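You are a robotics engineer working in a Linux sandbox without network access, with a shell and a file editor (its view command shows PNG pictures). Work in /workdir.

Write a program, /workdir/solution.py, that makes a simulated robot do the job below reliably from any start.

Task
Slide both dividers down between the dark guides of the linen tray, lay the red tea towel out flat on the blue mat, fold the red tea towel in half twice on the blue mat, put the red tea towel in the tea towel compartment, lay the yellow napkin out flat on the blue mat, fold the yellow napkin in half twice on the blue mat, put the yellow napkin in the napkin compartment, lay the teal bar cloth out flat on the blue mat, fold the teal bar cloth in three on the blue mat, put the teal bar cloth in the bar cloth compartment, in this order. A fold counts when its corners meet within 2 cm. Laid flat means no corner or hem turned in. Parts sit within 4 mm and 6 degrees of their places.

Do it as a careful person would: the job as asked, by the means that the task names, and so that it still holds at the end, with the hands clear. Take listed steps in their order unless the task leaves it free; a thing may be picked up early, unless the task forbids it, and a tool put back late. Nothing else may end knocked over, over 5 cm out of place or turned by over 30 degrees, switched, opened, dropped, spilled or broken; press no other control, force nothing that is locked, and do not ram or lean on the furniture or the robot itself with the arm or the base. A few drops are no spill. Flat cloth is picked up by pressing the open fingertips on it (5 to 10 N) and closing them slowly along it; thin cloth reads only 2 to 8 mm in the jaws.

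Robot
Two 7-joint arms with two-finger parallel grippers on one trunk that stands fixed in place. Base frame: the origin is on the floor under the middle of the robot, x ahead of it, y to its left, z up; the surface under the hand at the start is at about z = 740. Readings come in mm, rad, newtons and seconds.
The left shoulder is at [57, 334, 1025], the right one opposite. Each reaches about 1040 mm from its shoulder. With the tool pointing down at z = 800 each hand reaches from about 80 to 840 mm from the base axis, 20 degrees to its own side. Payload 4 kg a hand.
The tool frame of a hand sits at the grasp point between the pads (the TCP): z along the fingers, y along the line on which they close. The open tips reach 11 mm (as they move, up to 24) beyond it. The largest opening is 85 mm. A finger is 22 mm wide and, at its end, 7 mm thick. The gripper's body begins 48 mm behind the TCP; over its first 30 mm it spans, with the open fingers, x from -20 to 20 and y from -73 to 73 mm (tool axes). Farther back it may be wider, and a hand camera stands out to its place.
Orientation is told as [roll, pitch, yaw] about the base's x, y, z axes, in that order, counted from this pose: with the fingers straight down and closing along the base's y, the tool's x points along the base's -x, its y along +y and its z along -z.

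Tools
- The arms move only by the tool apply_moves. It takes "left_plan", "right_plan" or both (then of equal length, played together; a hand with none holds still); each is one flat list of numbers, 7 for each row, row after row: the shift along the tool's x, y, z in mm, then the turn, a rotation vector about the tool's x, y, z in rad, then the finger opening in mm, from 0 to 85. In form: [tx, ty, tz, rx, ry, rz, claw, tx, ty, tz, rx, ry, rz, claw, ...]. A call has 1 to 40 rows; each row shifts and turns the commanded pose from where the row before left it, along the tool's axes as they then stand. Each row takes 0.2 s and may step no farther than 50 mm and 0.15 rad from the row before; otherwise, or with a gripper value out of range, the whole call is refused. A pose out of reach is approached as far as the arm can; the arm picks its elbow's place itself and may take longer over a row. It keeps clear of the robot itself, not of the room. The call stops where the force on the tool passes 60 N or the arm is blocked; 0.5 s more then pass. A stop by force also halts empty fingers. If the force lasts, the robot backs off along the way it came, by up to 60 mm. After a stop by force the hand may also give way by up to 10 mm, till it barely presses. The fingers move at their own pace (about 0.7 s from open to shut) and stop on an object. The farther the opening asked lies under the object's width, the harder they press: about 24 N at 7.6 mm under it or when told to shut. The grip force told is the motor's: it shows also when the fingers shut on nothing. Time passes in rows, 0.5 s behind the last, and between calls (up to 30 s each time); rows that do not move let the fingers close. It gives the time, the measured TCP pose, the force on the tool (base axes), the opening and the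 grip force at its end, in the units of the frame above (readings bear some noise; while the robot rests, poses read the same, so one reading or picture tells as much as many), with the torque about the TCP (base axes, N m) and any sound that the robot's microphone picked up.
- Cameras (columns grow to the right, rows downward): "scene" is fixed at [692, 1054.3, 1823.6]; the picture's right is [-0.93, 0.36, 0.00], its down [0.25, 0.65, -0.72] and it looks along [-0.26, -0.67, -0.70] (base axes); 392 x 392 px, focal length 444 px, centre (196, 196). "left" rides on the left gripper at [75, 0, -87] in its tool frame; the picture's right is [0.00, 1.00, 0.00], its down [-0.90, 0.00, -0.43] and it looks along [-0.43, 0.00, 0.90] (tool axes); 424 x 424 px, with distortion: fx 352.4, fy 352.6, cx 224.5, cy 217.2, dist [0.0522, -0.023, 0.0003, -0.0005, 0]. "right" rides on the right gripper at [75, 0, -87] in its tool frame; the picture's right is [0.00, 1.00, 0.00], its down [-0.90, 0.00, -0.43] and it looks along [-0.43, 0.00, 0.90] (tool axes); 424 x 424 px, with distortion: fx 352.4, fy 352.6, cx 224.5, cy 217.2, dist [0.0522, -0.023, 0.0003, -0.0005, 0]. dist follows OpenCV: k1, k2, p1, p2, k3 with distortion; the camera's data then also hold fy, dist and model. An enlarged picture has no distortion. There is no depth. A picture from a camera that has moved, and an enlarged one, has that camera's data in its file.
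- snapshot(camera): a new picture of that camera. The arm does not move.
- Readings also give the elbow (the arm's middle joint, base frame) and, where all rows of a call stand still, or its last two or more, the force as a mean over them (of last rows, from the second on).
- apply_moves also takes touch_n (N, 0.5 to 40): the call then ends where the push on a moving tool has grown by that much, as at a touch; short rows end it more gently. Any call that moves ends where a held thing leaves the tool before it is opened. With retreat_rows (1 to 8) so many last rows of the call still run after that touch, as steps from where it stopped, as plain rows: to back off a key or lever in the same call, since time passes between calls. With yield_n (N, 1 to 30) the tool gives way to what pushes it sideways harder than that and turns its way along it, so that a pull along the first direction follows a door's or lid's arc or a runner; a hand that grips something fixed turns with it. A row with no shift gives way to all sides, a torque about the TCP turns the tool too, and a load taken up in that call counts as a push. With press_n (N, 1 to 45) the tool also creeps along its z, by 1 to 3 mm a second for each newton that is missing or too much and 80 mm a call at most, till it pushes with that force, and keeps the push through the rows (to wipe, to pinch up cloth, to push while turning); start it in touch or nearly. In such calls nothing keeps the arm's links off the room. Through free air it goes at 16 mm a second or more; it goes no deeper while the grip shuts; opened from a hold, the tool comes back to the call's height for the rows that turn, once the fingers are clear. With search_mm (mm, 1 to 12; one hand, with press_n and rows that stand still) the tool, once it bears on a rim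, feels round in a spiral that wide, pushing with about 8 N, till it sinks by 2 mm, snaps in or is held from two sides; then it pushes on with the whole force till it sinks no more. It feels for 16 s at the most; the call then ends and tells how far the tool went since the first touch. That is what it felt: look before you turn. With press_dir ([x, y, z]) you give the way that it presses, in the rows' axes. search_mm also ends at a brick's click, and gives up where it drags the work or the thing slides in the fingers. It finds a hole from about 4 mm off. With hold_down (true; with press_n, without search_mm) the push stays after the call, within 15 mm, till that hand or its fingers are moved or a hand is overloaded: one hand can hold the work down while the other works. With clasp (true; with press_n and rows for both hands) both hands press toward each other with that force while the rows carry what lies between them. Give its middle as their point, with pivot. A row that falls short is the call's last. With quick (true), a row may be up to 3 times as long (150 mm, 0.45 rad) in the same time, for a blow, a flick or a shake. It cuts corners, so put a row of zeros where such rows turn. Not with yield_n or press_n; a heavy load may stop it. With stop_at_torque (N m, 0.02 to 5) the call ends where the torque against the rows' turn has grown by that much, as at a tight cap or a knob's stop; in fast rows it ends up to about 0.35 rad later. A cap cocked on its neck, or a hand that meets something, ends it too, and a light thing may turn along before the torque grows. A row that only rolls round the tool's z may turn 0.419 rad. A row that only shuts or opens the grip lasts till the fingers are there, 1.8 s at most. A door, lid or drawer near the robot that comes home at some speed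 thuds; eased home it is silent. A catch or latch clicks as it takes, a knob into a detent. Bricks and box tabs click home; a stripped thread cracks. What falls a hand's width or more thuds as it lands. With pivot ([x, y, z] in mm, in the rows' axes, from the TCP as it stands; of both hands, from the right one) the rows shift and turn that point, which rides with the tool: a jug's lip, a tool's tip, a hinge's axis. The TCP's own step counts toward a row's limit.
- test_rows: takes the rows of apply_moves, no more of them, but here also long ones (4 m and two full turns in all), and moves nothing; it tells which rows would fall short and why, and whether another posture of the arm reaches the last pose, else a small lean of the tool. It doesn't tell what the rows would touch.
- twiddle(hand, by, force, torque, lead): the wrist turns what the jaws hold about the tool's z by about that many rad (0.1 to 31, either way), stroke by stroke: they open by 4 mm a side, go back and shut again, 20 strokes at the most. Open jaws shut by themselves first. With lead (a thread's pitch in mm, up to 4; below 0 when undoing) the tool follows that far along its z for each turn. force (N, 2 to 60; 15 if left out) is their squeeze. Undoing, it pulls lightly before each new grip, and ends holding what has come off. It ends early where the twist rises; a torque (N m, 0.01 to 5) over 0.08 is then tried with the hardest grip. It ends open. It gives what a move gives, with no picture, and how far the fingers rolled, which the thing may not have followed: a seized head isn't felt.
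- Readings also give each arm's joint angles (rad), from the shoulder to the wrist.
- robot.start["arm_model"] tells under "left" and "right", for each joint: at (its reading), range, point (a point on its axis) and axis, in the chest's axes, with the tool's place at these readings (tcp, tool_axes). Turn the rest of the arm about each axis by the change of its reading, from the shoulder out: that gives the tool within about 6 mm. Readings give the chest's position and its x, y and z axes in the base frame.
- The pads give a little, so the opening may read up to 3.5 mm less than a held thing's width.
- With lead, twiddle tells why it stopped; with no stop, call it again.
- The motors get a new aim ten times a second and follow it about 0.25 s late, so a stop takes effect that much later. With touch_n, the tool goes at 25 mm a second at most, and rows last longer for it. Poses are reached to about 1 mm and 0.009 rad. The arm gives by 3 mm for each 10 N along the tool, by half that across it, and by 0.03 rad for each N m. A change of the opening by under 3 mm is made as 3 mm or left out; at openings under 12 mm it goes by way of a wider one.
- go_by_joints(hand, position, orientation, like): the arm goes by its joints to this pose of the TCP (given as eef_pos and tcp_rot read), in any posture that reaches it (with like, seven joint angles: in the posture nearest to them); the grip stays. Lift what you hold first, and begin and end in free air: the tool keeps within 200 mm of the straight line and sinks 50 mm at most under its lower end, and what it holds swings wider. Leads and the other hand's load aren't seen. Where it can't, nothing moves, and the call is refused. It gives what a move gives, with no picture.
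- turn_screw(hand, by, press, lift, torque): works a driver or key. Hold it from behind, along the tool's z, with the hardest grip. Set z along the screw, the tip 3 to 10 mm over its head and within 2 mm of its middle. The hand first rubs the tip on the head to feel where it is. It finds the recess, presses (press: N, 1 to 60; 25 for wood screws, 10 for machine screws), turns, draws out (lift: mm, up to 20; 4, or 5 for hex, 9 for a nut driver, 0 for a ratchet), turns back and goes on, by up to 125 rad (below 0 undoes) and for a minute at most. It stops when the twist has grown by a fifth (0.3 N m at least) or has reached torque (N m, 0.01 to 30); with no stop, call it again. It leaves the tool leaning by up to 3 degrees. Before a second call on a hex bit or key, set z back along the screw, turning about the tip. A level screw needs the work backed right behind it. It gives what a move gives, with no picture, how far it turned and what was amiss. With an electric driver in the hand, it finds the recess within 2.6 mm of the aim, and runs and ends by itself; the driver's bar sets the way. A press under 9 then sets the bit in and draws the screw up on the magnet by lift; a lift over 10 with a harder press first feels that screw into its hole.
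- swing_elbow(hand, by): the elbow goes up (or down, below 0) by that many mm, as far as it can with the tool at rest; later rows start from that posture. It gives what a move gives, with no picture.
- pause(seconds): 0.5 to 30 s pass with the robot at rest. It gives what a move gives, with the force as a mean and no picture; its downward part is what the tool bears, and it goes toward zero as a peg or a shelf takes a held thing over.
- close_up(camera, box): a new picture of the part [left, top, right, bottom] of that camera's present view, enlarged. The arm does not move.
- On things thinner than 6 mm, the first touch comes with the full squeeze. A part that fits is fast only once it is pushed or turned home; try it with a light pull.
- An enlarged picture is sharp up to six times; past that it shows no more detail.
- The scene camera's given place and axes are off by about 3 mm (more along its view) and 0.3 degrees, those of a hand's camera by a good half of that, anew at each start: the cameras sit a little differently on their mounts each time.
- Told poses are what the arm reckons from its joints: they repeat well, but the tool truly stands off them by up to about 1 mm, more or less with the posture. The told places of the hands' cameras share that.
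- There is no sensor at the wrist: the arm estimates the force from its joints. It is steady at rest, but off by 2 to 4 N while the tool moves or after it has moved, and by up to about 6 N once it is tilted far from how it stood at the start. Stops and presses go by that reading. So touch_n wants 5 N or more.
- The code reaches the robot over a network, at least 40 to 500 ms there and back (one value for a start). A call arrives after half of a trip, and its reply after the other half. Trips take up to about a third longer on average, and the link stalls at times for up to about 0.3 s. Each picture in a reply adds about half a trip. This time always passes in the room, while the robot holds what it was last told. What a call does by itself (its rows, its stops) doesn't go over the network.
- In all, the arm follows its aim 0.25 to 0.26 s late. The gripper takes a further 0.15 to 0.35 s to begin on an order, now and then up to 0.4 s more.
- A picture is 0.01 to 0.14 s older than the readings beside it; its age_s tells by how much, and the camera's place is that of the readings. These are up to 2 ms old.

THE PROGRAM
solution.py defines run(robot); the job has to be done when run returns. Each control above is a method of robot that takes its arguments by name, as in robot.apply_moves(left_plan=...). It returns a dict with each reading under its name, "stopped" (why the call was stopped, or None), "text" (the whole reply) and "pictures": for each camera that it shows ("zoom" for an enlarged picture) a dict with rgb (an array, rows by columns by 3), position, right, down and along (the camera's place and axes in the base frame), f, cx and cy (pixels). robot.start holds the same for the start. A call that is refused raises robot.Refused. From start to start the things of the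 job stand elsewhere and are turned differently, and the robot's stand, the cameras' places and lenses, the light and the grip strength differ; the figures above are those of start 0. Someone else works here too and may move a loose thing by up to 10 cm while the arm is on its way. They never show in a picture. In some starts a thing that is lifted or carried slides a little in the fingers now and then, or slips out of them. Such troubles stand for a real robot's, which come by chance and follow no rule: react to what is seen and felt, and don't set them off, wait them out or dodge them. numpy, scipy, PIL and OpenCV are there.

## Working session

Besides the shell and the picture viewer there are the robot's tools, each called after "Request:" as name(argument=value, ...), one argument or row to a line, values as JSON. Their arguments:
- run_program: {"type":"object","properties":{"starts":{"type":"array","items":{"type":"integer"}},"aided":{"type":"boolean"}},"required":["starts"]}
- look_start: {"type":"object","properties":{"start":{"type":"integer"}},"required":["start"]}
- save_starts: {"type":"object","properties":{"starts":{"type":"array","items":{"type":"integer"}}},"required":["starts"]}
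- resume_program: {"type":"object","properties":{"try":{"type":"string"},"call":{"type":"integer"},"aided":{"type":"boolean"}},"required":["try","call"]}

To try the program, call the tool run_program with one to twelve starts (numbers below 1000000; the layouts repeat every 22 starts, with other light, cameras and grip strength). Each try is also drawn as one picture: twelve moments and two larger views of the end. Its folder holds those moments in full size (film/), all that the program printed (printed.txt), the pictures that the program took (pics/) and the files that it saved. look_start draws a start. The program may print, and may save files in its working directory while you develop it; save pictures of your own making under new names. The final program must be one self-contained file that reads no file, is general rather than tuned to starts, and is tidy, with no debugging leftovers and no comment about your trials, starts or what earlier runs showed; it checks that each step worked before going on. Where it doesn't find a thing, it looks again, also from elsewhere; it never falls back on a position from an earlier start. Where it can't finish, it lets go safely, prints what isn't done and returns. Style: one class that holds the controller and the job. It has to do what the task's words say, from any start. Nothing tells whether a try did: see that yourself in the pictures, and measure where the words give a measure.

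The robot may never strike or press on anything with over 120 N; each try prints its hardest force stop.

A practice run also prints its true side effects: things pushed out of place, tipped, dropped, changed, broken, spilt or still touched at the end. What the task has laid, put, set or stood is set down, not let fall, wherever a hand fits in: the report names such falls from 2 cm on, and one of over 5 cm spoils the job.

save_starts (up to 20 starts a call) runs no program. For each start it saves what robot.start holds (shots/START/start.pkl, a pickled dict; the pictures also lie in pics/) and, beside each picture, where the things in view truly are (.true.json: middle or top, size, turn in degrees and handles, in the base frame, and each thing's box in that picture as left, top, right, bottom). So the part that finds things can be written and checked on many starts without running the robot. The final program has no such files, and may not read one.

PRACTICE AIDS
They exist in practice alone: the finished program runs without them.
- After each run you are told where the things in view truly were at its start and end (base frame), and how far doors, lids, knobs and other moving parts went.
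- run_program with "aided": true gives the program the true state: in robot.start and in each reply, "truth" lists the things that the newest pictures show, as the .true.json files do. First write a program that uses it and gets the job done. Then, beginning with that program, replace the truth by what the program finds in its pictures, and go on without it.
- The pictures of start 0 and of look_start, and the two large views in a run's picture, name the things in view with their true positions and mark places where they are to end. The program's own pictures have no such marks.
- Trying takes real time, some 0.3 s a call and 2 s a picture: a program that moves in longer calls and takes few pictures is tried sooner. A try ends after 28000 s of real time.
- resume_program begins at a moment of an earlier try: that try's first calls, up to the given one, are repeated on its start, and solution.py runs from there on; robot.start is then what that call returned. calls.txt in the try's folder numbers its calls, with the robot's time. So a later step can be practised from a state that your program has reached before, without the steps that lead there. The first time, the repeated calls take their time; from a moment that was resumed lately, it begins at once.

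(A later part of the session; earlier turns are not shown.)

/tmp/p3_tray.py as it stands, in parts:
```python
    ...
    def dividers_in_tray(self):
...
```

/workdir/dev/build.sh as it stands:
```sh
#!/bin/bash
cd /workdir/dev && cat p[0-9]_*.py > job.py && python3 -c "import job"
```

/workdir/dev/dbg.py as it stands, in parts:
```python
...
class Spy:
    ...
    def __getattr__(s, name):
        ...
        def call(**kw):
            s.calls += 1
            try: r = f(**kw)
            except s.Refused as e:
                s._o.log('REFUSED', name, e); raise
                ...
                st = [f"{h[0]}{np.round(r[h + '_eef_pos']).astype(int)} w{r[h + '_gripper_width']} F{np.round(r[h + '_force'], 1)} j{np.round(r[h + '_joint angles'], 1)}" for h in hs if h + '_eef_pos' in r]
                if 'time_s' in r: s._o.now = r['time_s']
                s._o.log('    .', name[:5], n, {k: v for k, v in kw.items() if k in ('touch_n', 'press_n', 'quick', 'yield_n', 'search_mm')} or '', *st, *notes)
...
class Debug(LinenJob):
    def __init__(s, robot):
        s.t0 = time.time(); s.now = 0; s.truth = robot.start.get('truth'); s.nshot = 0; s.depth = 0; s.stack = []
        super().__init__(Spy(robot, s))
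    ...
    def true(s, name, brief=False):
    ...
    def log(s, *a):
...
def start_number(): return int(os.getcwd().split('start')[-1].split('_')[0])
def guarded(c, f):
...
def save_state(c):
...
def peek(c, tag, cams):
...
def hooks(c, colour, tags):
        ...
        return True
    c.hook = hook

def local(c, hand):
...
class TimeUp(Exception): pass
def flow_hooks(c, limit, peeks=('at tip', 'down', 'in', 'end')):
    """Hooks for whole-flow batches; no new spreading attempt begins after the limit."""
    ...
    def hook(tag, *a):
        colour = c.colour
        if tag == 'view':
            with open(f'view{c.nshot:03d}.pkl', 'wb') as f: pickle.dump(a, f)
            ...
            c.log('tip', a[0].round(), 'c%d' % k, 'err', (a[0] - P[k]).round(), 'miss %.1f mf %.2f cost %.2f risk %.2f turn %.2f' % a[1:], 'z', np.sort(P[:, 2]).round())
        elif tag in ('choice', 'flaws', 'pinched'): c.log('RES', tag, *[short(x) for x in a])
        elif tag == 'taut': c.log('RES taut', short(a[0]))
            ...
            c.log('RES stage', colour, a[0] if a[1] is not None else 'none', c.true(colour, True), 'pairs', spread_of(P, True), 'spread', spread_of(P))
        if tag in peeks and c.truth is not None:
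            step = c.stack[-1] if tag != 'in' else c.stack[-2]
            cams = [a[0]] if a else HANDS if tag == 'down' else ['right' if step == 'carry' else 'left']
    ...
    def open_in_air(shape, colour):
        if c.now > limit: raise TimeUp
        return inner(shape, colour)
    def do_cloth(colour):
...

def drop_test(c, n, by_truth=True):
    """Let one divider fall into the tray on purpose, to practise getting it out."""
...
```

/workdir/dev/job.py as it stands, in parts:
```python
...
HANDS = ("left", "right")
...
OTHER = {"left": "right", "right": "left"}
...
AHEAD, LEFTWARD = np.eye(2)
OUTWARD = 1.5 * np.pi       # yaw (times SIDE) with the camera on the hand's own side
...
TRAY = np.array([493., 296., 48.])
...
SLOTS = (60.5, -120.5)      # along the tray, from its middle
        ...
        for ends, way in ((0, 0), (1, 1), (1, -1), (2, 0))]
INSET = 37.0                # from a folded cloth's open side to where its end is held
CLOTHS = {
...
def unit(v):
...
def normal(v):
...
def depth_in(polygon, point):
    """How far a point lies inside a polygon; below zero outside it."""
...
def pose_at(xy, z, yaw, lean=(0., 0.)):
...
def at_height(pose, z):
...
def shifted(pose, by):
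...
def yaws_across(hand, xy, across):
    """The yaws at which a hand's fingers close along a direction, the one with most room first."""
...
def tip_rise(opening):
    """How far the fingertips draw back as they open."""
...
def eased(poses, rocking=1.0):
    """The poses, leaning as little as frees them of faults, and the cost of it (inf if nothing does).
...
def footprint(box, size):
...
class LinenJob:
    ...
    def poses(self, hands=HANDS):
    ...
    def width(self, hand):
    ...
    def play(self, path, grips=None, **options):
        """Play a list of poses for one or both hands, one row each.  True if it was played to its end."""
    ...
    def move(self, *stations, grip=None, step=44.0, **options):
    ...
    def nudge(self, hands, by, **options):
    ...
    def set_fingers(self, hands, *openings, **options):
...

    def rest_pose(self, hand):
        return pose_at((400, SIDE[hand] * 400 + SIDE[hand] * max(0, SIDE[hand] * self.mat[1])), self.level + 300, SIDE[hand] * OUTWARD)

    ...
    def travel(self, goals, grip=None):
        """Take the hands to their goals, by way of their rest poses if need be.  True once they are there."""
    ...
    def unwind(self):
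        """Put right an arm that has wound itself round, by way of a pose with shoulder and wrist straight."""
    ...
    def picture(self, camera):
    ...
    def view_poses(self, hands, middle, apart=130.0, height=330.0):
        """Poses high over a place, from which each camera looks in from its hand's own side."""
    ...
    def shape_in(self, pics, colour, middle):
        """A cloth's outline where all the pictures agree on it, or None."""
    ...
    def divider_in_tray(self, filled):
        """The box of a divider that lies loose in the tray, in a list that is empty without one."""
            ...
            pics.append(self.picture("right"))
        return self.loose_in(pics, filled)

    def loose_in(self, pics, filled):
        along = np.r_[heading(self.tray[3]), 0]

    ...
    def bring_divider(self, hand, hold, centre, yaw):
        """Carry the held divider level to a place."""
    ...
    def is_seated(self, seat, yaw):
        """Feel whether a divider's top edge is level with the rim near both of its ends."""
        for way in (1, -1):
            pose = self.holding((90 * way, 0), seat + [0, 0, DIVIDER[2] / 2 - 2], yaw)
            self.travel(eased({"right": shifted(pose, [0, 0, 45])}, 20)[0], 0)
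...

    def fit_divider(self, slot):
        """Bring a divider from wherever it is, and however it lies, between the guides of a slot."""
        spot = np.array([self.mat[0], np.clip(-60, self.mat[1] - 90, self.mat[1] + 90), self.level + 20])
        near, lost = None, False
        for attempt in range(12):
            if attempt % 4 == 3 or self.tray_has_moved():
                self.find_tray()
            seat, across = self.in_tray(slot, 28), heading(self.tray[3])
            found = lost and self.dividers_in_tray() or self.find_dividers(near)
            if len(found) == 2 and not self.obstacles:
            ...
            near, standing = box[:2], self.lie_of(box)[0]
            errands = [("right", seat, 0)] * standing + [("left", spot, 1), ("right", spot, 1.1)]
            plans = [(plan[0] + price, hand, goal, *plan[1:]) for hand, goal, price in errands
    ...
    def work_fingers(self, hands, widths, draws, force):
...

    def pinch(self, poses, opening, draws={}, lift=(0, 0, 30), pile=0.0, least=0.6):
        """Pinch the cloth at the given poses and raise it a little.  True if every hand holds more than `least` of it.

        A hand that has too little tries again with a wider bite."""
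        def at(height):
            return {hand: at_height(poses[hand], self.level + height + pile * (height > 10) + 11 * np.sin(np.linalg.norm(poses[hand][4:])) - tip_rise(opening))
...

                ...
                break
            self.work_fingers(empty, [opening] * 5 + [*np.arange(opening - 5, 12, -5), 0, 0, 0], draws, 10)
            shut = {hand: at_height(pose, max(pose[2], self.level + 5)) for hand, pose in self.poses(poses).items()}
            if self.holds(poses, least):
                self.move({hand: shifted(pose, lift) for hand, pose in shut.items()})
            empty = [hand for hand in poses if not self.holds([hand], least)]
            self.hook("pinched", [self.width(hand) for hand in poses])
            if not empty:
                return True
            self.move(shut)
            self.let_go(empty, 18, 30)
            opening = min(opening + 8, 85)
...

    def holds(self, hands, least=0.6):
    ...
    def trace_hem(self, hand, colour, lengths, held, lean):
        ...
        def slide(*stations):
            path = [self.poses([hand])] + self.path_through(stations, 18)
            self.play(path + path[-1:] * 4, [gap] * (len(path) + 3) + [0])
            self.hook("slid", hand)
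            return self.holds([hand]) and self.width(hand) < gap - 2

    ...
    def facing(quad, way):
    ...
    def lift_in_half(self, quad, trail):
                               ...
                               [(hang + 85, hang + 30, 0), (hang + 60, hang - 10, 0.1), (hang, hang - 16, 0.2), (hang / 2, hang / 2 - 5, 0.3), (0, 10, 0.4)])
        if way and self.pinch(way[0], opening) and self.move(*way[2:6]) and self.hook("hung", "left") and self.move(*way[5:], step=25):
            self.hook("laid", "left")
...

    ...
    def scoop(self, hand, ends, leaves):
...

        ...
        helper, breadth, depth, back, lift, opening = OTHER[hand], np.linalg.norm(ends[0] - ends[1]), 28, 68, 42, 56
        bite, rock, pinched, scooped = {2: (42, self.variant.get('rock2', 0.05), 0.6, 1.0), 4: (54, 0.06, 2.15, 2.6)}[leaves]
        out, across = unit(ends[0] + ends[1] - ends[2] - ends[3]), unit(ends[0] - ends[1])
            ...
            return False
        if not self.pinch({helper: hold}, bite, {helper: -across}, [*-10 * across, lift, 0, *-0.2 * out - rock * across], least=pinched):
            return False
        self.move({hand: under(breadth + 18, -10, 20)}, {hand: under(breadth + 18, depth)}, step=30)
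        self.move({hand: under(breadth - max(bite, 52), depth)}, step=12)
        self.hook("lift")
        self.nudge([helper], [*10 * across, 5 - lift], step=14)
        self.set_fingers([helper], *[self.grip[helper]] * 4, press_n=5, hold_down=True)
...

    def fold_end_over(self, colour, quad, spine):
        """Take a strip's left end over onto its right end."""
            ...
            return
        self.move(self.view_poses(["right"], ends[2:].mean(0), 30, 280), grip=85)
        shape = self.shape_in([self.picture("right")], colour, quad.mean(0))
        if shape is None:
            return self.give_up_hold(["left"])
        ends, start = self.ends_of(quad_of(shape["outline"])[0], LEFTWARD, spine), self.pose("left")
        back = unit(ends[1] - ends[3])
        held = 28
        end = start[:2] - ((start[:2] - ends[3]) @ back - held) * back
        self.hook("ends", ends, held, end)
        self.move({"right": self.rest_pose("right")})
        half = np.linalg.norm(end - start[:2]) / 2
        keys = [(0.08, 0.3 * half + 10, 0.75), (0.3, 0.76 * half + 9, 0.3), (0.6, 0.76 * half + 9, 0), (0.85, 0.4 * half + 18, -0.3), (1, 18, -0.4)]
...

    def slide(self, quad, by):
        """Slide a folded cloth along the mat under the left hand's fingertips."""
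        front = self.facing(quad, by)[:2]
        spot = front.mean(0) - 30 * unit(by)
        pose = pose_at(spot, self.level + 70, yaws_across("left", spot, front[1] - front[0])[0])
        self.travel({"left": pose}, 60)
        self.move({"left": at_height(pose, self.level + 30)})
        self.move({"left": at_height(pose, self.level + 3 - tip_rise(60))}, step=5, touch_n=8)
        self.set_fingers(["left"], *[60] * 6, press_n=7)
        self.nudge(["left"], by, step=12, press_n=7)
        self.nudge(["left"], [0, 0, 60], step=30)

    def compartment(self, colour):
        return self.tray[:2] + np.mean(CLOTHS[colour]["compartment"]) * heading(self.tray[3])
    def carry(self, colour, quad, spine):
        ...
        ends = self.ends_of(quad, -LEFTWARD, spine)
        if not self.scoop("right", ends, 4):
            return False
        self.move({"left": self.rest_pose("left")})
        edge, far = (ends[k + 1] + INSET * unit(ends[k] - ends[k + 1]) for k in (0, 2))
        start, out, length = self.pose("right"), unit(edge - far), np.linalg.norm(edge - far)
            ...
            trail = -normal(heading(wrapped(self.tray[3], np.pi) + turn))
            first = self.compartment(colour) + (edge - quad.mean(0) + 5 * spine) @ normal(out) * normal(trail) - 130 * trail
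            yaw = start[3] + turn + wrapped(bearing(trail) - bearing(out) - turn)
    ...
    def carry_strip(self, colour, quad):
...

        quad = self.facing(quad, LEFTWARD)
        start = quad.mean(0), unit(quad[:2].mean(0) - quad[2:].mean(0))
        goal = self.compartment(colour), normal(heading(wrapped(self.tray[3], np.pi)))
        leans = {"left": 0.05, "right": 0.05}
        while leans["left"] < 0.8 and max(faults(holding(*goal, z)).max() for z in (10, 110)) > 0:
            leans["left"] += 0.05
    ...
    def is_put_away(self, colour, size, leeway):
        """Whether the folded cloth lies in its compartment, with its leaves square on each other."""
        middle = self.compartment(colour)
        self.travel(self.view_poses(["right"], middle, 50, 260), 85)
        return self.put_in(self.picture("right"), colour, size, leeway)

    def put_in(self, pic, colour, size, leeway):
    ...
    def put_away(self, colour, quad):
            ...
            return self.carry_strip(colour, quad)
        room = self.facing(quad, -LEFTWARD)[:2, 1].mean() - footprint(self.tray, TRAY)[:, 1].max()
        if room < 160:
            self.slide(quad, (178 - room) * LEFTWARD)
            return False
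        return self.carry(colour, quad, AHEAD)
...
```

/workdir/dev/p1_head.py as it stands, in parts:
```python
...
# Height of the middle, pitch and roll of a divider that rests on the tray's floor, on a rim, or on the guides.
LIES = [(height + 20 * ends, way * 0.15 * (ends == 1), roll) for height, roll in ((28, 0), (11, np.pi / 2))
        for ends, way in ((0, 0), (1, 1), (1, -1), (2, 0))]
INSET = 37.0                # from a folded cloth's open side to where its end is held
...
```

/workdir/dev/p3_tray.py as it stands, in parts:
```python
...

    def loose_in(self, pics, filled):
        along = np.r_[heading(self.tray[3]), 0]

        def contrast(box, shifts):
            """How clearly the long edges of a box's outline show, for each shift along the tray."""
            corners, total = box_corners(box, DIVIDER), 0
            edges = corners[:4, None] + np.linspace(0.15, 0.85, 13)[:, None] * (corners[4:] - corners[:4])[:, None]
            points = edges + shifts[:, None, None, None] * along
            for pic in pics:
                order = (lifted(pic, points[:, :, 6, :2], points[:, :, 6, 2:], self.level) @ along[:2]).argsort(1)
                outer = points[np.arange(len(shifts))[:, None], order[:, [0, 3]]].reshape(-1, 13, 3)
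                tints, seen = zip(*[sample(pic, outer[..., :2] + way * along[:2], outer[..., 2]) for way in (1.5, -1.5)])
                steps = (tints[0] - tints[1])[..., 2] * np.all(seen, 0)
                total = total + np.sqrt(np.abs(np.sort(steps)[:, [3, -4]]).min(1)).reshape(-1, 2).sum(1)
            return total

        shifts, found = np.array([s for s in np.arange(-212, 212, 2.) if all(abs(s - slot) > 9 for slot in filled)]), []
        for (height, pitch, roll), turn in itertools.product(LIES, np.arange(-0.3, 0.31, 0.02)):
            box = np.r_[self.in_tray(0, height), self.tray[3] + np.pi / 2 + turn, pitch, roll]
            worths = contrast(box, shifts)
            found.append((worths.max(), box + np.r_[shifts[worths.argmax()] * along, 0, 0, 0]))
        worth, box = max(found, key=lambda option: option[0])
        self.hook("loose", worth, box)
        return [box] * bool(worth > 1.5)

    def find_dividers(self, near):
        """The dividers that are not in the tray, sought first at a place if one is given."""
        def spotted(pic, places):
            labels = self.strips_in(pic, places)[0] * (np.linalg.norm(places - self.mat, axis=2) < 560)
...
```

```bash
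cd /workdir/dev; python3 - <<'E'
s=open('p3_tray.py').read()
old=s[s.index("    def loose_in(self, pics, filled):"):s.index("    def find_dividers(self, near):")]
new='''    def loose_in(self, pics, filled):
        along = np.r_[heading(self.tray[3]), 0]
        for pic, slot in itertools.product(pics, filled):
            seated = box_corners(np.r_[self.in_tray(slot, 28), self.tray[3] + np.pi / 2, 0, 0], DIVIDER + [0, 5, 4])
            cv2.fillConvexPoly(pic["clear"], cv2.convexHull(np.round(project(pic, seated)).astype(np.int32)), 0)

        def contrast(box, shifts):
            """How clearly a box's long edges show, for each shift along the tray."""
            corners, total = box_corners(box, DIVIDER), 0
            edges = corners[:4, None] + np.linspace(0.1, 0.9, 17)[:, None] * (corners[4:] - corners[:4])[:, None]
            points = edges[edges[:, 8, 2].argsort()] + shifts[:, None, None, None] * along
            for pic in pics:
                tints, seen = zip(*[sample(pic, points[..., :2].reshape(-1, 17, 2) + way * along[:2], points[..., 2].reshape(-1, 17)) for way in (1.3, -1.3)])
                steps = np.sort((tints[0] - tints[1])[..., 2] * np.all(seen, 0))
                clear = np.sqrt(np.maximum(np.maximum(steps[:, 4], -steps[:, -5]), 0)).reshape(-1, 4)
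                total = total + clear[:, 2:].sum(1) + clear[np.arange(len(shifts)), np.linalg.norm(points[:, :2, 8] - pic["position"], axis=2).argmin(1)]
            return total

        shifts, found = np.arange(-205, 205, 1.5), []
        for (height, pitch, roll), turn in itertools.product(LIES, np.arange(-0.3, 0.31, 0.015)):
            box = np.r_[self.in_tray(0, height), self.tray[3] + np.pi / 2 + turn, pitch, roll]
            worths = contrast(box, shifts)
            found.append((worths.max(), box + np.r_[shifts[worths.argmax()] * along, 0, 0, 0]))
        worth, box = max(found, key=lambda option: option[0])
        self.hook("loose", worth, box)
        return [box] * bool(worth > 1.5)

'''
s=s.replace(old,new)
open('p3_tray.py','w').write(s)
s=open('p1_head.py').read()
s=s.replace("for ends, way in ((0, 0), (1, 1), (1, -1), (2, 0))]","for ends, way in ((0, 0), (0.7, 1), (0.7, -1), (1, 1), (1, -1), (2, 0))]").replace("way * 0.15 * (ends == 1)","0.16 * way")
open('p1_head.py','w').write(s)
E
./build.sh; python3 t9.py
```

```text
120 [652.0, -557.0, 788.0] 3.0 9   2.83 [ 651. -560.  788.] [ 3. -9.  0.]   0.87 [ 768. -560.  791.] [ 0.  0. 90.] 5.1s
121 [411.0, -407.0, 788.0] -3.0 172   1.47 [ 377. -410.  751.] [-0.  0. 90.]   0.89 [ 728. -410.  788.] [-5.  9.  0.] 5.2s
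122 [604.0, -410.0, 768.0] -2.0 0   3.74 [ 603. -407.  768.] [-2.  0.  0.]   0.92 [ 729. -407.  771.] [ 4. -9. 90.] 5.0s
123 [437.0, -502.0, 771.0] -2.0 90   2.97 [ 438. -508.  751.] [-2.  0. 90.]   0.59 [ 726. -508.  788.] [-7.  9.  0.] 4.9s
124 [594.0, -513.0, 788.0] -3.0 12   2.51 [ 591. -506.  788.] [-3.  9.  0.]   0.80 [ 729. -506.  788.] [-5.  9.  0.] 4.9s
125 [425.0, -516.0, 788.0] -9.0 9   1.54 [ 425. -510.  782.] [-9.  9.  0.]   0.78 [ 727. -510.  788.] [-5.  9.  0.] 5.0s
126 [561.0, -393.0, 789.0] 1.0 9   2.32 [ 562. -409.  768.] [0. 0. 0.]   0.80 [ 729. -409.  788.] [ 5. -9.  0.] 5.3s
127 [567.0, -493.0, 790.0] -7.0 9   2.12 [ 583. -511.  751.] [-8.  0. 90.]   0.76 [ 729. -511.  788.] [-5.  9.  0.] 5.3s
128 [594.0, -455.0, 793.0] -6.0 10   2.32 [ 590. -509.  768.] [-8.  0.  0.]   0.77 [ 728. -509.  788.] [-5.  9.  0.] 5.1s
129 [348.0, -358.0, 792.0] -7.0 10   1.57 [ 351. -409.  788.] [-7. -9.  0.]   0.73 [ 677. -409.  788.] [-6.  9.  0.] 5.4s
130 [584.0, -400.0, 789.0] 3.0 9   2.51 [ 585. -407.  782.] [ 3. -9.  0.]   0.81 [ 731. -407.  782.] [-5.  9.  0.] 5.4s
131 [413.0, -402.0, 788.0] 5.0 9   1.69 [ 385. -409.  765.] [ 5. -9. 90.]   0.81 [ 728. -408.  788.] [-5.  9.  0.] 5.1s
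```

```bash
cd /workdir/dev; sed -i 's/clear = np.sqrt(np.maximum(np.maximum(steps\[:, 4\], -steps\[:, -5\]), 0)).reshape(-1, 4)/clear = np.tanh(np.maximum(steps[:, 5], -steps[:, -6]).clip(0) \/ self.variant.get("k", 0.06)).reshape(-1, 4)/' p3_tray.py; ./build.sh; sed -i 's/\[:3\]\]$/[:N]]/; s/^class R/import sys; N=int(sys.argv[1]); K=float(sys.argv[2])\nclass R/; s/^    c.hook=/    c.variant=dict(k=K); c.hook=/' t9.py; python3 t9.py 3 0.05 > /tmp/a.txt & python3 t9.py 5 0.05 > /tmp/b.txt; wait; cat /tmp/a.txt /tmp/b.txt
```

```text
120 [652.0, -557.0, 788.0] 3.0 9   5.56 [ 651. -560.  788.] [ 4. -9.  0.]   2.20 [ 779. -560.  788.] [ 5. -9.  0.] 5.6s
121 [411.0, -407.0, 788.0] -3.0 172   4.27 [ 413. -410.  788.] [-3. -9.  0.]   2.00 [ 728. -410.  788.] [-4.  9.  0.] 5.3s
122 [604.0, -410.0, 768.0] -2.0 0   7.84 [ 603. -407.  768.] [-2.  0.  0.]   2.37 [ 729. -407.  788.] [ 5. -9.  0.] 5.2s
123 [437.0, -502.0, 771.0] -2.0 90   6.10 [ 438. -508.  751.] [-2.  0. 90.]   2.04 [ 726. -508.  788.] [-5.  9.  0.] 5.3s
124 [594.0, -513.0, 788.0] -3.0 12   5.59 [ 594. -506.  782.] [-3.  9.  0.]   2.08 [ 729. -506.  788.] [-4.  9.  0.] 6.0s
125 [425.0, -516.0, 788.0] -9.0 9   4.49 [ 425. -510.  788.] [-9.  9.  0.]   2.02 [ 728. -510.  788.] [ 6. -9.  0.] 6.3s
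126 [561.0, -393.0, 789.0] 1.0 9   5.42 [ 562. -409.  768.] [0. 0. 0.]   2.06 [ 727. -409.  788.] [ 3. -9.  0.] 6.1s
127 [567.0, -493.0, 790.0] -7.0 9   4.92 [ 583. -511.  751.] [-8.  0. 90.]   2.16 [ 729. -511.  788.] [ 5. -9.  0.] 5.9s
128 [594.0, -455.0, 793.0] -6.0 10   5.98 [ 589. -509.  768.] [-8.  0.  0.]   2.05 [ 719. -509.  808.] [1. 0. 0.] 5.6s
129 [348.0, -358.0, 792.0] -7.0 10   3.97 [ 351. -409.  788.] [-7. -9.  0.]   2.06 [ 678. -409.  788.] [-4.  9.  0.] 6.4s
130 [584.0, -400.0, 789.0] 3.0 9   6.52 [ 588. -407.  768.] [3. 0. 0.]   2.11 [ 717. -407.  808.] [1. 0. 0.] 5.2s
131 [413.0, -402.0, 788.0] 5.0 9   4.80 [ 412. -409.  768.] [7. 0. 0.]   1.99 [ 718. -408.  808.] [0. 0. 0.] 5.0s
120 [652.0, -557.0, 788.0] 3.0 9   10.06 [ 651. -560.  782.] [ 3. -9.  0.]   5.68 [ 779. -560.  788.] [ 5. -9.  0.] 8.6s
121 [411.0, -407.0, 788.0] -3.0 172   8.95 [ 415. -410.  782.] [-3. -9.  0.]   5.59 [ 722. -410.  808.] [-0.  0.  0.] 8.9s
122 [604.0, -410.0, 768.0] -2.0 0   13.77 [ 603. -407.  768.] [-2.  0.  0.]   5.29 [ 729. -407.  788.] [ 5. -9.  0.] 9.1s
123 [437.0, -502.0, 771.0] -2.0 90   10.67 [ 438. -508.  765.] [-3. -9. 90.]   4.78 [ 321. -507.  808.] [-1.  0.  0.] 9.6s
124 [594.0, -513.0, 788.0] -3.0 12   10.13 [ 590. -506.  788.] [-3.  9.  0.]   5.07 [ 723. -506.  808.] [0. 0. 0.] 9.2s
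125 [425.0, -516.0, 788.0] -9.0 9   8.83 [ 425. -510.  788.] [-9.  9.  0.]   5.07 [ 728. -510.  788.] [ 5. -9.  0.] 9.4s
126 [561.0, -393.0, 789.0] 1.0 9   9.72 [ 562. -409.  768.] [0. 0. 0.]   5.13 [ 723. -409.  808.] [0. 0. 0.] 8.0s
127 [567.0, -493.0, 790.0] -7.0 9   8.91 [ 583. -511.  751.] [-8.  0. 90.]   5.37 [ 723. -511.  808.] [-0.  0.  0.] 7.5s
128 [594.0, -455.0, 793.0] -6.0 10   10.60 [ 587. -509.  782.] [-6. -9.  0.]   5.11 [ 730. -509.  788.] [-4.  9.  0.] 7.6s
129 [348.0, -358.0, 792.0] -7.0 10   8.18 [ 327. -409.  751.] [-8.  0. 90.]   5.07 [ 672. -409.  808.] [1. 0. 0.] 7.1s
130 [584.0, -400.0, 789.0] 3.0 9   10.83 [ 587. -407.  768.] [2. 0. 0.]   4.80 [ 723. -407.  808.] [0. 0. 0.] 7.3s
131 [413.0, -402.0, 788.0] 5.0 9   9.48 [ 413. -409.  768.] [7. 0. 0.]   5.29 [ 722. -408.  808.] [-1.  0.  0.] 7.2s
```

```bash
cd /workdir/dev; python3 - <<'E'
def sub(f, *pairs):
    s=open(f).read()
    for a,b in pairs:
        assert s.count(a)==1,(f,a,s.count(a))
        s=s.replace(a,b)
    open(f,'w').write(s)
sub('p3_tray.py',
('''        return self.loose_in(pics, filled)

    def loose_in(self, pics, filled):
''',''),
('self.variant.get("k", 0.06)','0.05'),
('worth > 1.5','worth > 3.2'),
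('''        """Feel whether a divider's top edge is level with the rim near both of its ends."""
''','''        """Feel whether a divider's top edge is level with the rim near both of its ends."""
        self.unwind()
'''),
('''        near, lost = None, False
        for attempt in range(12):
''','''        near, lost, drawn = None, False, False
        for attempt in range(16):
            self.unwind()
'''),
('found = lost and self.dividers_in_tray() or self.find_dividers(near)','''loose = lost and self.divider_in_tray(SLOTS[:SLOTS.index(slot)])
            found = loose or self.find_dividers(near)'''),
('''            errands = [("right", seat, 0)] * standing + ''','''            crowding = max([depth_in(rest, near) + 36 for rest in self.obstacles], default=0)
            drawn = not (standing or drawn) and box[2] < self.level + 7 and crowding > 0
            if drawn:
                aside = normal(heading(box[3]))
                self.slide(HANDS[int(near[1] < 0)], near, heading(box[3]), (crowding + 6) * aside * np.sign(aside @ (near - self.obstacles[0].mean(0))))
                continue
            errands = [("right", seat, 0)] * (standing and not loose) + '''),
)
sub('p1_head.py', ("INSET = 37.0 ","INSET = 50.0 "))
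sub('p4_cloth.py',
('''    def pinch(self, poses, opening, draws={}, lift=(0, 0, 30), pile=0.0, least=0.6):
        """Pinch the cloth at the given poses and raise it a little.  True if every hand holds more than `least` of it.

        A hand that has too little tries again with a wider bite."""
''','''    def pinch(self, poses, opening, draws={}, lift=(0, 0, 30), pile=0.0, least=0.6, most=None):
        """Pinch the cloth at the given poses and raise it a little.  True if every hand holds more than `least` of it.

        A hand that has too little tries again with a wider bite.  With `most`, the pinch has to be
        no thicker than that and to succeed at once; otherwise the cloth is smoothed out again."""
'''),
('''            self.work_fingers(empty, [opening] * 5 + [*np.arange(opening - 5, 12, -5), 0, 0, 0], draws, 10)
            shut = {hand: at_height(pose, max(pose[2], self.level + 5)) for hand, pose in self.poses(poses).items()}
            if self.holds(poses, least):
                self.move({hand: shifted(pose, lift) for hand, pose in shut.items()})
            empty = [hand for hand in poses if not self.holds([hand], least)]
            self.hook("pinched", [self.width(hand) for hand in poses])
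            if not empty:
                return True
            self.move(shut)
''','''            self.work_fingers(empty, [opening] * 5 + [*np.arange(opening - 5, 12, -5), 0, 0], draws, 10)
            self.hook("shut", [self.width(hand) for hand in poses])
            if most and any(self.holds([hand], most) for hand in poses):
                self.work_fingers(empty, [0] * 3, {}, 3)
            clean = not (most and any(self.holds([hand], most) for hand in poses))
            shut = {hand: at_height(pose, max(pose[2], self.level + 5)) for hand, pose in self.poses(poses).items()}
            if clean and self.holds(poses, least):
                self.move({hand: shifted(pose, lift) for hand, pose in shut.items()})
            empty = [hand for hand in poses if not self.holds([hand], least)]
            self.hook("pinched", [self.width(hand) for hand in poses])
            if clean and not empty:
                return True
            self.move(shut)
            if most:
                self.work_fingers(list(poses), [0, 0, *np.arange(15, opening + 6, 5)], {}, 8)
                self.nudge(poses, [0, 0, 60], step=30)
                return False
'''),
('''            self.play(path + path[-1:] * 4, [gap] * (len(path) + 3) + [0])
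''','''            path[-1:] = [{hand: path[-1][hand] + share * (path[-2][hand] - path[-1][hand])} for share in (0.45, 0.25, 0.1, 0, 0)]
            self.play(path, [gap] * (len(path) - 1) + [0])
'''),
)
sub('p5_fold.py',
('''        if way and self.pinch(way[0], opening) and self.move(*way[2:6])''','''        if way and self.pinch(way[0], opening, most=4.5) and self.move(*way[2:6])'''),
("self.variant.get('rock2', 0.05)","0.07"),
('''        if not self.pinch({helper: hold}, bite, {helper: -across}, [*-10 * across, lift, 0, *-0.2 * out - rock * across], least=pinched):
            return False
''','''        inward = self.variant.get('inward', 10)
        if not self.pinch({helper: hold}, bite, {helper: -across}, [*-inward * across, lift, 0, *-0.2 * out - rock * across], least=pinched):
            return False
        self.hook("raised")
'''),
("[*10 * across, 5 - lift]","[*inward * across, 5 - lift]"),
('''        self.move(self.view_poses(["right"], ends[2:].mean(0), 30, 280), grip=85)
        shape = self.shape_in([self.picture("right")], colour, quad.mean(0))
        if shape is None:
            return self.give_up_hold(["left"])
''','''        shape = self.look_past("left", colour, ends)
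        if shape is None:
            return
'''),
('''    def fold_end_over(self, colour, quad, spine):''','''    def look_past(self, hand, colour, ends):
        """The shape of a cloth whose end a hand has just scooped up, as seen by the other hand; without it, the hand lets go."""
        other = OTHER[hand]
        self.move(self.view_poses([other], ends[2:].mean(0), 30, 280), grip=85)
        shape = self.shape_in([self.picture(other)], colour, ends.mean(0))
        self.move({other: self.rest_pose(other)})
        if shape is None:
            self.give_up_hold([hand])
        return shape

    def fold_end_over(self, colour, quad, spine):'''),
('''        held = 28
        end = start[:2] - ((start[:2] - ends[3]) @ back - held) * back
        self.hook("ends", ends, held, end)
        self.move({"right": self.rest_pose("right")})
''','''        end = start[:2] - ((start[:2] - ends[3]) @ back - 31) * back - 3 * spine
        self.hook("ends", ends, end)
'''),
('''    def slide(self, quad, by):
        """Slide a folded cloth along the mat under the left hand's fingertips."""
        front = self.facing(quad, by)[:2]
        spot = front.mean(0) - 30 * unit(by)
        pose = pose_at(spot, self.level + 70, yaws_across("left", spot, front[1] - front[0])[0])
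        self.travel({"left": pose}, 60)
        self.move({"left": at_height(pose, self.level + 30)})
        self.move({"left": at_height(pose, self.level + 3 - tip_rise(60))}, step=5, touch_n=8)
        self.set_fingers(["left"], *[60] * 6, press_n=7)
        self.nudge(["left"], by, step=12, press_n=7)
        self.nudge(["left"], [0, 0, 60], step=30)

''',''),
('''        if not self.scoop("right", ends, 4):
            return False
        self.move({"left": self.rest_pose("left")})
''','''        shape = self.scoop("right", ends, 4) and self.look_past("right", colour, ends)
        if not shape:
            return False
'''),
("(edge - quad.mean(0) + 5 * spine) @ normal(out)","(start[:2] - shape[\"middle\"] - 6 * spine) @ normal(out)"),
)
sub('p2_core.py',
('''    def rest_pose(self, hand):''','''    def slide(self, hand, spot, across, by):
        """Slide a flat thing along the table under a hand's open fingertips."""
        pose = eased({hand: pose_at(spot, self.level + 70, yaws_across(hand, spot, across)[0])}, 20)[0][hand]
        if not self.travel({hand: pose}, 60):
            return
        self.move({hand: at_height(pose, self.level + 30)})
        self.move({hand: at_height(pose, self.level + 3 - tip_rise(60))}, step=5, touch_n=8)
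        self.set_fingers([hand], *[60] * 6, press_n=7)
        self.nudge([hand], by, step=12, press_n=7)
        self.nudge([hand], [0, 0, 60], step=30)

    def rest_pose(self, hand):'''))
sub('p6_flow.py',
('''        room = self.facing(quad, -LEFTWARD)[:2, 1].mean() - footprint(self.tray, TRAY)[:, 1].max()
        if room < 160:
            self.slide(quad, (178 - room) * LEFTWARD)
''','''        quad = self.facing(quad, LEFTWARD)
        room = quad[2:, 1].mean() - footprint(self.tray, TRAY)[:, 1].max()
        if room < 160:
            self.slide("left", quad[:2].mean(0) - 30 * LEFTWARD, quad[1] - quad[0], (178 - room) * LEFTWARD)
'''),
('''        middle = self.compartment(colour)
        self.travel(self.view_poses(["right"], middle, 50, 260), 85)
        return self.put_in(self.picture("right"), colour, size, leeway)
''','''        verdicts = []
        for shift, yaw in ((-50, -OUTWARD), (50, np.pi - OUTWARD)):
            self.travel(eased({"right": pose_at(self.compartment(colour) + [0, shift], self.level + 260, yaw)})[0], 85)
            verdicts.append(self.put_in(self.picture("right"), colour, size, leeway))
        return all(verdicts)
'''))
sub('dbg.py',
("elif tag in ('choice', 'flaws', 'pinched'):", "elif tag in ('choice', 'flaws', 'pinched', 'shut', 'loose'):"),
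('''        if tag in peeks and c.truth is not None:
''','''        if c.truth is not None and 'scoop' in c.stack and tag in ('shut', 'raised', 'pinned', 'held') and tag not in peeks:
            c.robot.snapshot(camera='scene'); c.log('PK', 0, 'scoop', tag, c.true(colour, True))
        if c.truth is not None and 'lift_in_half' in c.stack and tag == 'shut':
            for cam in HANDS: peek(c, 'shut %.1f' % c.width(cam), [cam])
            c.log('PK', c.npeek, 'half shut', c.true(colour, True))
        if tag in peeks and c.truth is not None:
'''),
("        colour = c.colour\n", "        colour = getattr(c, 'colour', None)\n"),
("                if 'time_s' in r: s._o.now", "                if 'press_n' in kw or 'touch_n' in kw: st += [f\"M{np.round(r[h + '_moment'], 2)} R{np.round(np.array(r[h + '_tcp_rot'][:2]) * 1000)} G{r[h + '_grasp_force']}\" for h in hs]\n                if 'time_s' in r: s._o.now"),
)
s=open('dbg.py').read()
s=s[:s.index('def drop_test')]+'''def drop_test(c, n):
    """Let one divider fall into the tray on purpose, to practise getting it out."""
    rng = np.random.default_rng(n); inner, state = c.slide_in, dict(calls=0)
    def slide_in(hold, seat, yaw):
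        state['calls'] += 1
        if state['calls'] != 1 + n % 2: return inner(hold, seat, yaw)
        off = np.r_[rng.uniform(-25, 25), [0, 5, -8, 25, 60, 12][n // 2 % 6], 85]
        c.bring_divider('right', hold, seat + off, yaw + rng.normal(0, 0.06)); c.set_fingers(['right'], 9, 9, 30); c.nudge(['right'], [0, 0, 50]); c.grip['right'] = 0; c.set_fingers(['right'], 0)
        return False
    c.slide_in = slide_in
'''
open('dbg.py','w').write(s)
E
./build.sh; cat t7.py | head -40; grep -n "slide" job.py
```

```text
from fake import *
for mat in ([440, 10], [440, 210], [490, -140], [390, 10]):
    c = Fake(mat); print(mat); c.tray_has_moved = lambda: False; c.is_put_away = lambda *a: True; c.width = lambda h: max(c.grip[h], 3.5)
    c.shape_in = lambda *a: dict(outline=np.vstack([np.linspace(c.q[k], c.q[(k + 1) % 4], 100) for k in range(4)])); c.picture = lambda cam: None
    def rect(mid, sx, sy): return c.mat + mid + np.array([[-1, -1], [1, -1], [1, 1], [-1, 1]]) * [sx / 2, sy / 2]
    for colour, w, d in (('red', 412, 273), ('yellow', 275, 275)):
        c.lift_in_half(rect([-20, 14], d, w), AHEAD); y = min(230 - w / 2, 50)
        c.q = rect([-77, y], d / 2, w); c.fold_end_over(colour, c.q, AHEAD)
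        print(c.put_away(colour, rect([-77, y - w / 4], d / 2, w / 2)), c.put_away(colour, rect([-77, -94 + w / 4], d / 2, w / 2))); c.show(); c.worst = {}
    c.fold_in_three(rect([-30, 50], 247, 247), AHEAD); print(c.put_away('teal', rect([50, 50], 86, 247))); c.show()
491:    def slide(self, hand, spot, across, by):
972:    def slide_in(self, hold, seat, yaw):
1035:                self.slide(HANDS[int(near[1] < 0)], near, heading(box[3]), (crowding + 6) * aside * np.sign(aside @ (near - self.obstacles[0].mean(0))))
1053:            if goal is seat and self.slide_in(hold, seat, yaw):
1382:        def slide(*stations):
1389:        def slide_from_top(end, back, bow=8):
1393:            return slide(at(end / 2, back / 2 - bow), at(end, back))
1396:        back = next((back for back in (0.3 * end - 40, 0.2 * end - 50) if self.holds([holder]) and slide_from_top(end, back)), None)
1399:        if lengths[-1] > length and slide(at(end + lengths[-1] - length, back + 16)):
1401:        if self.holds([hand]) or slide_from_top(end, back):
1402:            while back < 150 and slide(at(end - 50, back - 8), at(end, back + 14)):
1404:        taken = any(slide_from_top(end, back - margin, bow) and self.holds_one_layer(hand, colour) for margin, bow in ((6, 10), (16, 20)))
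1519:        The other hand lifts it by its spine, so that the lower finger can slide under every leaf."""
1723:            self.slide("left", quad[:2].mean(0) - 30 * LEFTWARD, quad[1] - quad[0], (178 - room) * LEFTWARD)
```

```bash
cd /workdir/dev; sed -i 's/self.work_fingers(empty, \[0\] \* 3, {}, 3)/self.work_fingers(empty, [0, 0], {}, 3)/' p4_cloth.py; ./build.sh
python3 - <<'E'
s=open('dbg.py').read()
s=s.replace("            s.calls += 1\n","            s.calls += 1\n            if 'open_in_air' in s._o.stack and 'lay_out' not in s._o.stack and time.time() - s._o.t0 > s._o.limit: raise TimeUp\n")
s=s.replace("s.t0 = time.time();","s.limit = 1e9; s.t0 = time.time();")
s=s.replace("        if c.now > limit: raise TimeUp\n","        if time.time() - c.t0 > limit - 360: raise TimeUp\n").replace("    c.hook = hook\n    inner, do =","    c.hook = hook; c.limit = limit\n    inner, do =")
open('dbg.py','w').write(s)
s=open('t7.py').read().replace("dict(outline=np","dict(middle=c.q.mean(0), outline=np"); open('t7.py','w').write(s)
E
python3 t7.py 2>&1 | tail -30 | cut -c1-200
cat > /workdir/solution.py <<'E'
import sys; sys.path.insert(0, '/workdir/dev')
from dbg import *
def run(robot):
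    n = start_number(); c = Debug(robot); flow_hooks(c, 2300, peeks=('at tip', 'down', 'lift', 'in', 'end'))
    c.variant = dict(inward=[10, 0][n // 4 % 2 if n < 140 else n // 2 % 2])
    def go():
        c.set_up()
        if n % 3 == 0: drop_test(c, n)
        try:
            for slot in SLOTS: c.fit_divider(slot)
        except Stuck as e: c.log('RES stuck', e); c.give_up_hold()
        save_state(c)
        try:
            for colour in [('red', 'yellow', 'teal'), ('yellow', 'red', 'teal'), ('red', 'yellow', 'teal'), ('teal', 'yellow', 'red')][n % 4]: c.do_cloth(colour)
        except TimeUp: c.log('RES time up')
    guarded(c, go)
E
```

```text
    look_past [0. 0. 0. 0. 0. 0. 0.] room 0.82 low -10 tray 16
    fold_end_over [0. 0. 0. 0. 0. 0. 0.] room 1.98 low 16 tray 250
    carry [0. 0. 0. 0. 1. 0. 0.] room 1.76 low 11 tray -14
True True
    travel [ 0. 10.  0.  0.  9.  0.  0.] room 0.76 low 79 tray 20
    let_go [0. 7. 0. 0. 0. 0. 0.] room 1.09 low 5 tray -28
    scoop [0. 0. 0. 0. 0. 0. 6.] room 0.76 low -10 tray 16
    look_past [0. 0. 0. 0. 0. 0. 0.] room 0.73 low -10 tray 16
    fold_end_over [0. 0. 0. 0. 0. 0. 0.] room 2.04 low 9 tray 250
    carry [0. 0. 0. 0. 0. 0. 0.] room 1.76 low 5 tray -28
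True
    travel [0. 0. 0. 0. 0. 0. 0.] room 0.85 low 79 tray 20
    carry_strip [0. 0. 0. 0. 0. 0. 0.] room 0.50 low 46 tray -14
[390, 10]
False True
    let_go [0. 0. 0. 0. 0. 0. 0.] room 1.27 low 44 tray -20
    scoop [ 0.  0.  0. 20.  0.  0.  6.] room 0.62 low -10 tray 16
    look_past [ 0.  0.  0. 12.  0.  0.  0.] room 0.85 low -10 tray 16
    fold_end_over [7. 0. 0. 0. 0. 0. 0.] room 1.76 low 16 tray 250
    carry [ 0.  0.  0. 13.  0.  0.  0.] room 1.79 low 11 tray -20
True True
    travel [0. 0. 0. 0. 0. 0. 0.] room 0.68 low 79 tray 20
    let_go [0. 0. 0. 0. 0. 0. 0.] room 1.13 low 5 tray -28
    scoop [ 0.  0.  0. 20.  0.  0.  6.] room 0.67 low -10 tray 16
    look_past [ 0.  0.  0. 12.  0.  0.  0.] room 0.79 low -10 tray 16
    fold_end_over [8. 0. 0. 0. 0. 0. 0.] room 1.76 low 9 tray 250
    carry [0. 0. 0. 9. 0. 0. 0.] room 1.79 low 5 tray -28
True
    travel [0. 0. 0. 0. 0. 0. 0.] room 0.74 low 79 tray 20
    carry_strip [0. 0. 0. 0. 0. 0. 0.] room 0.35 low 78 tray -14
```

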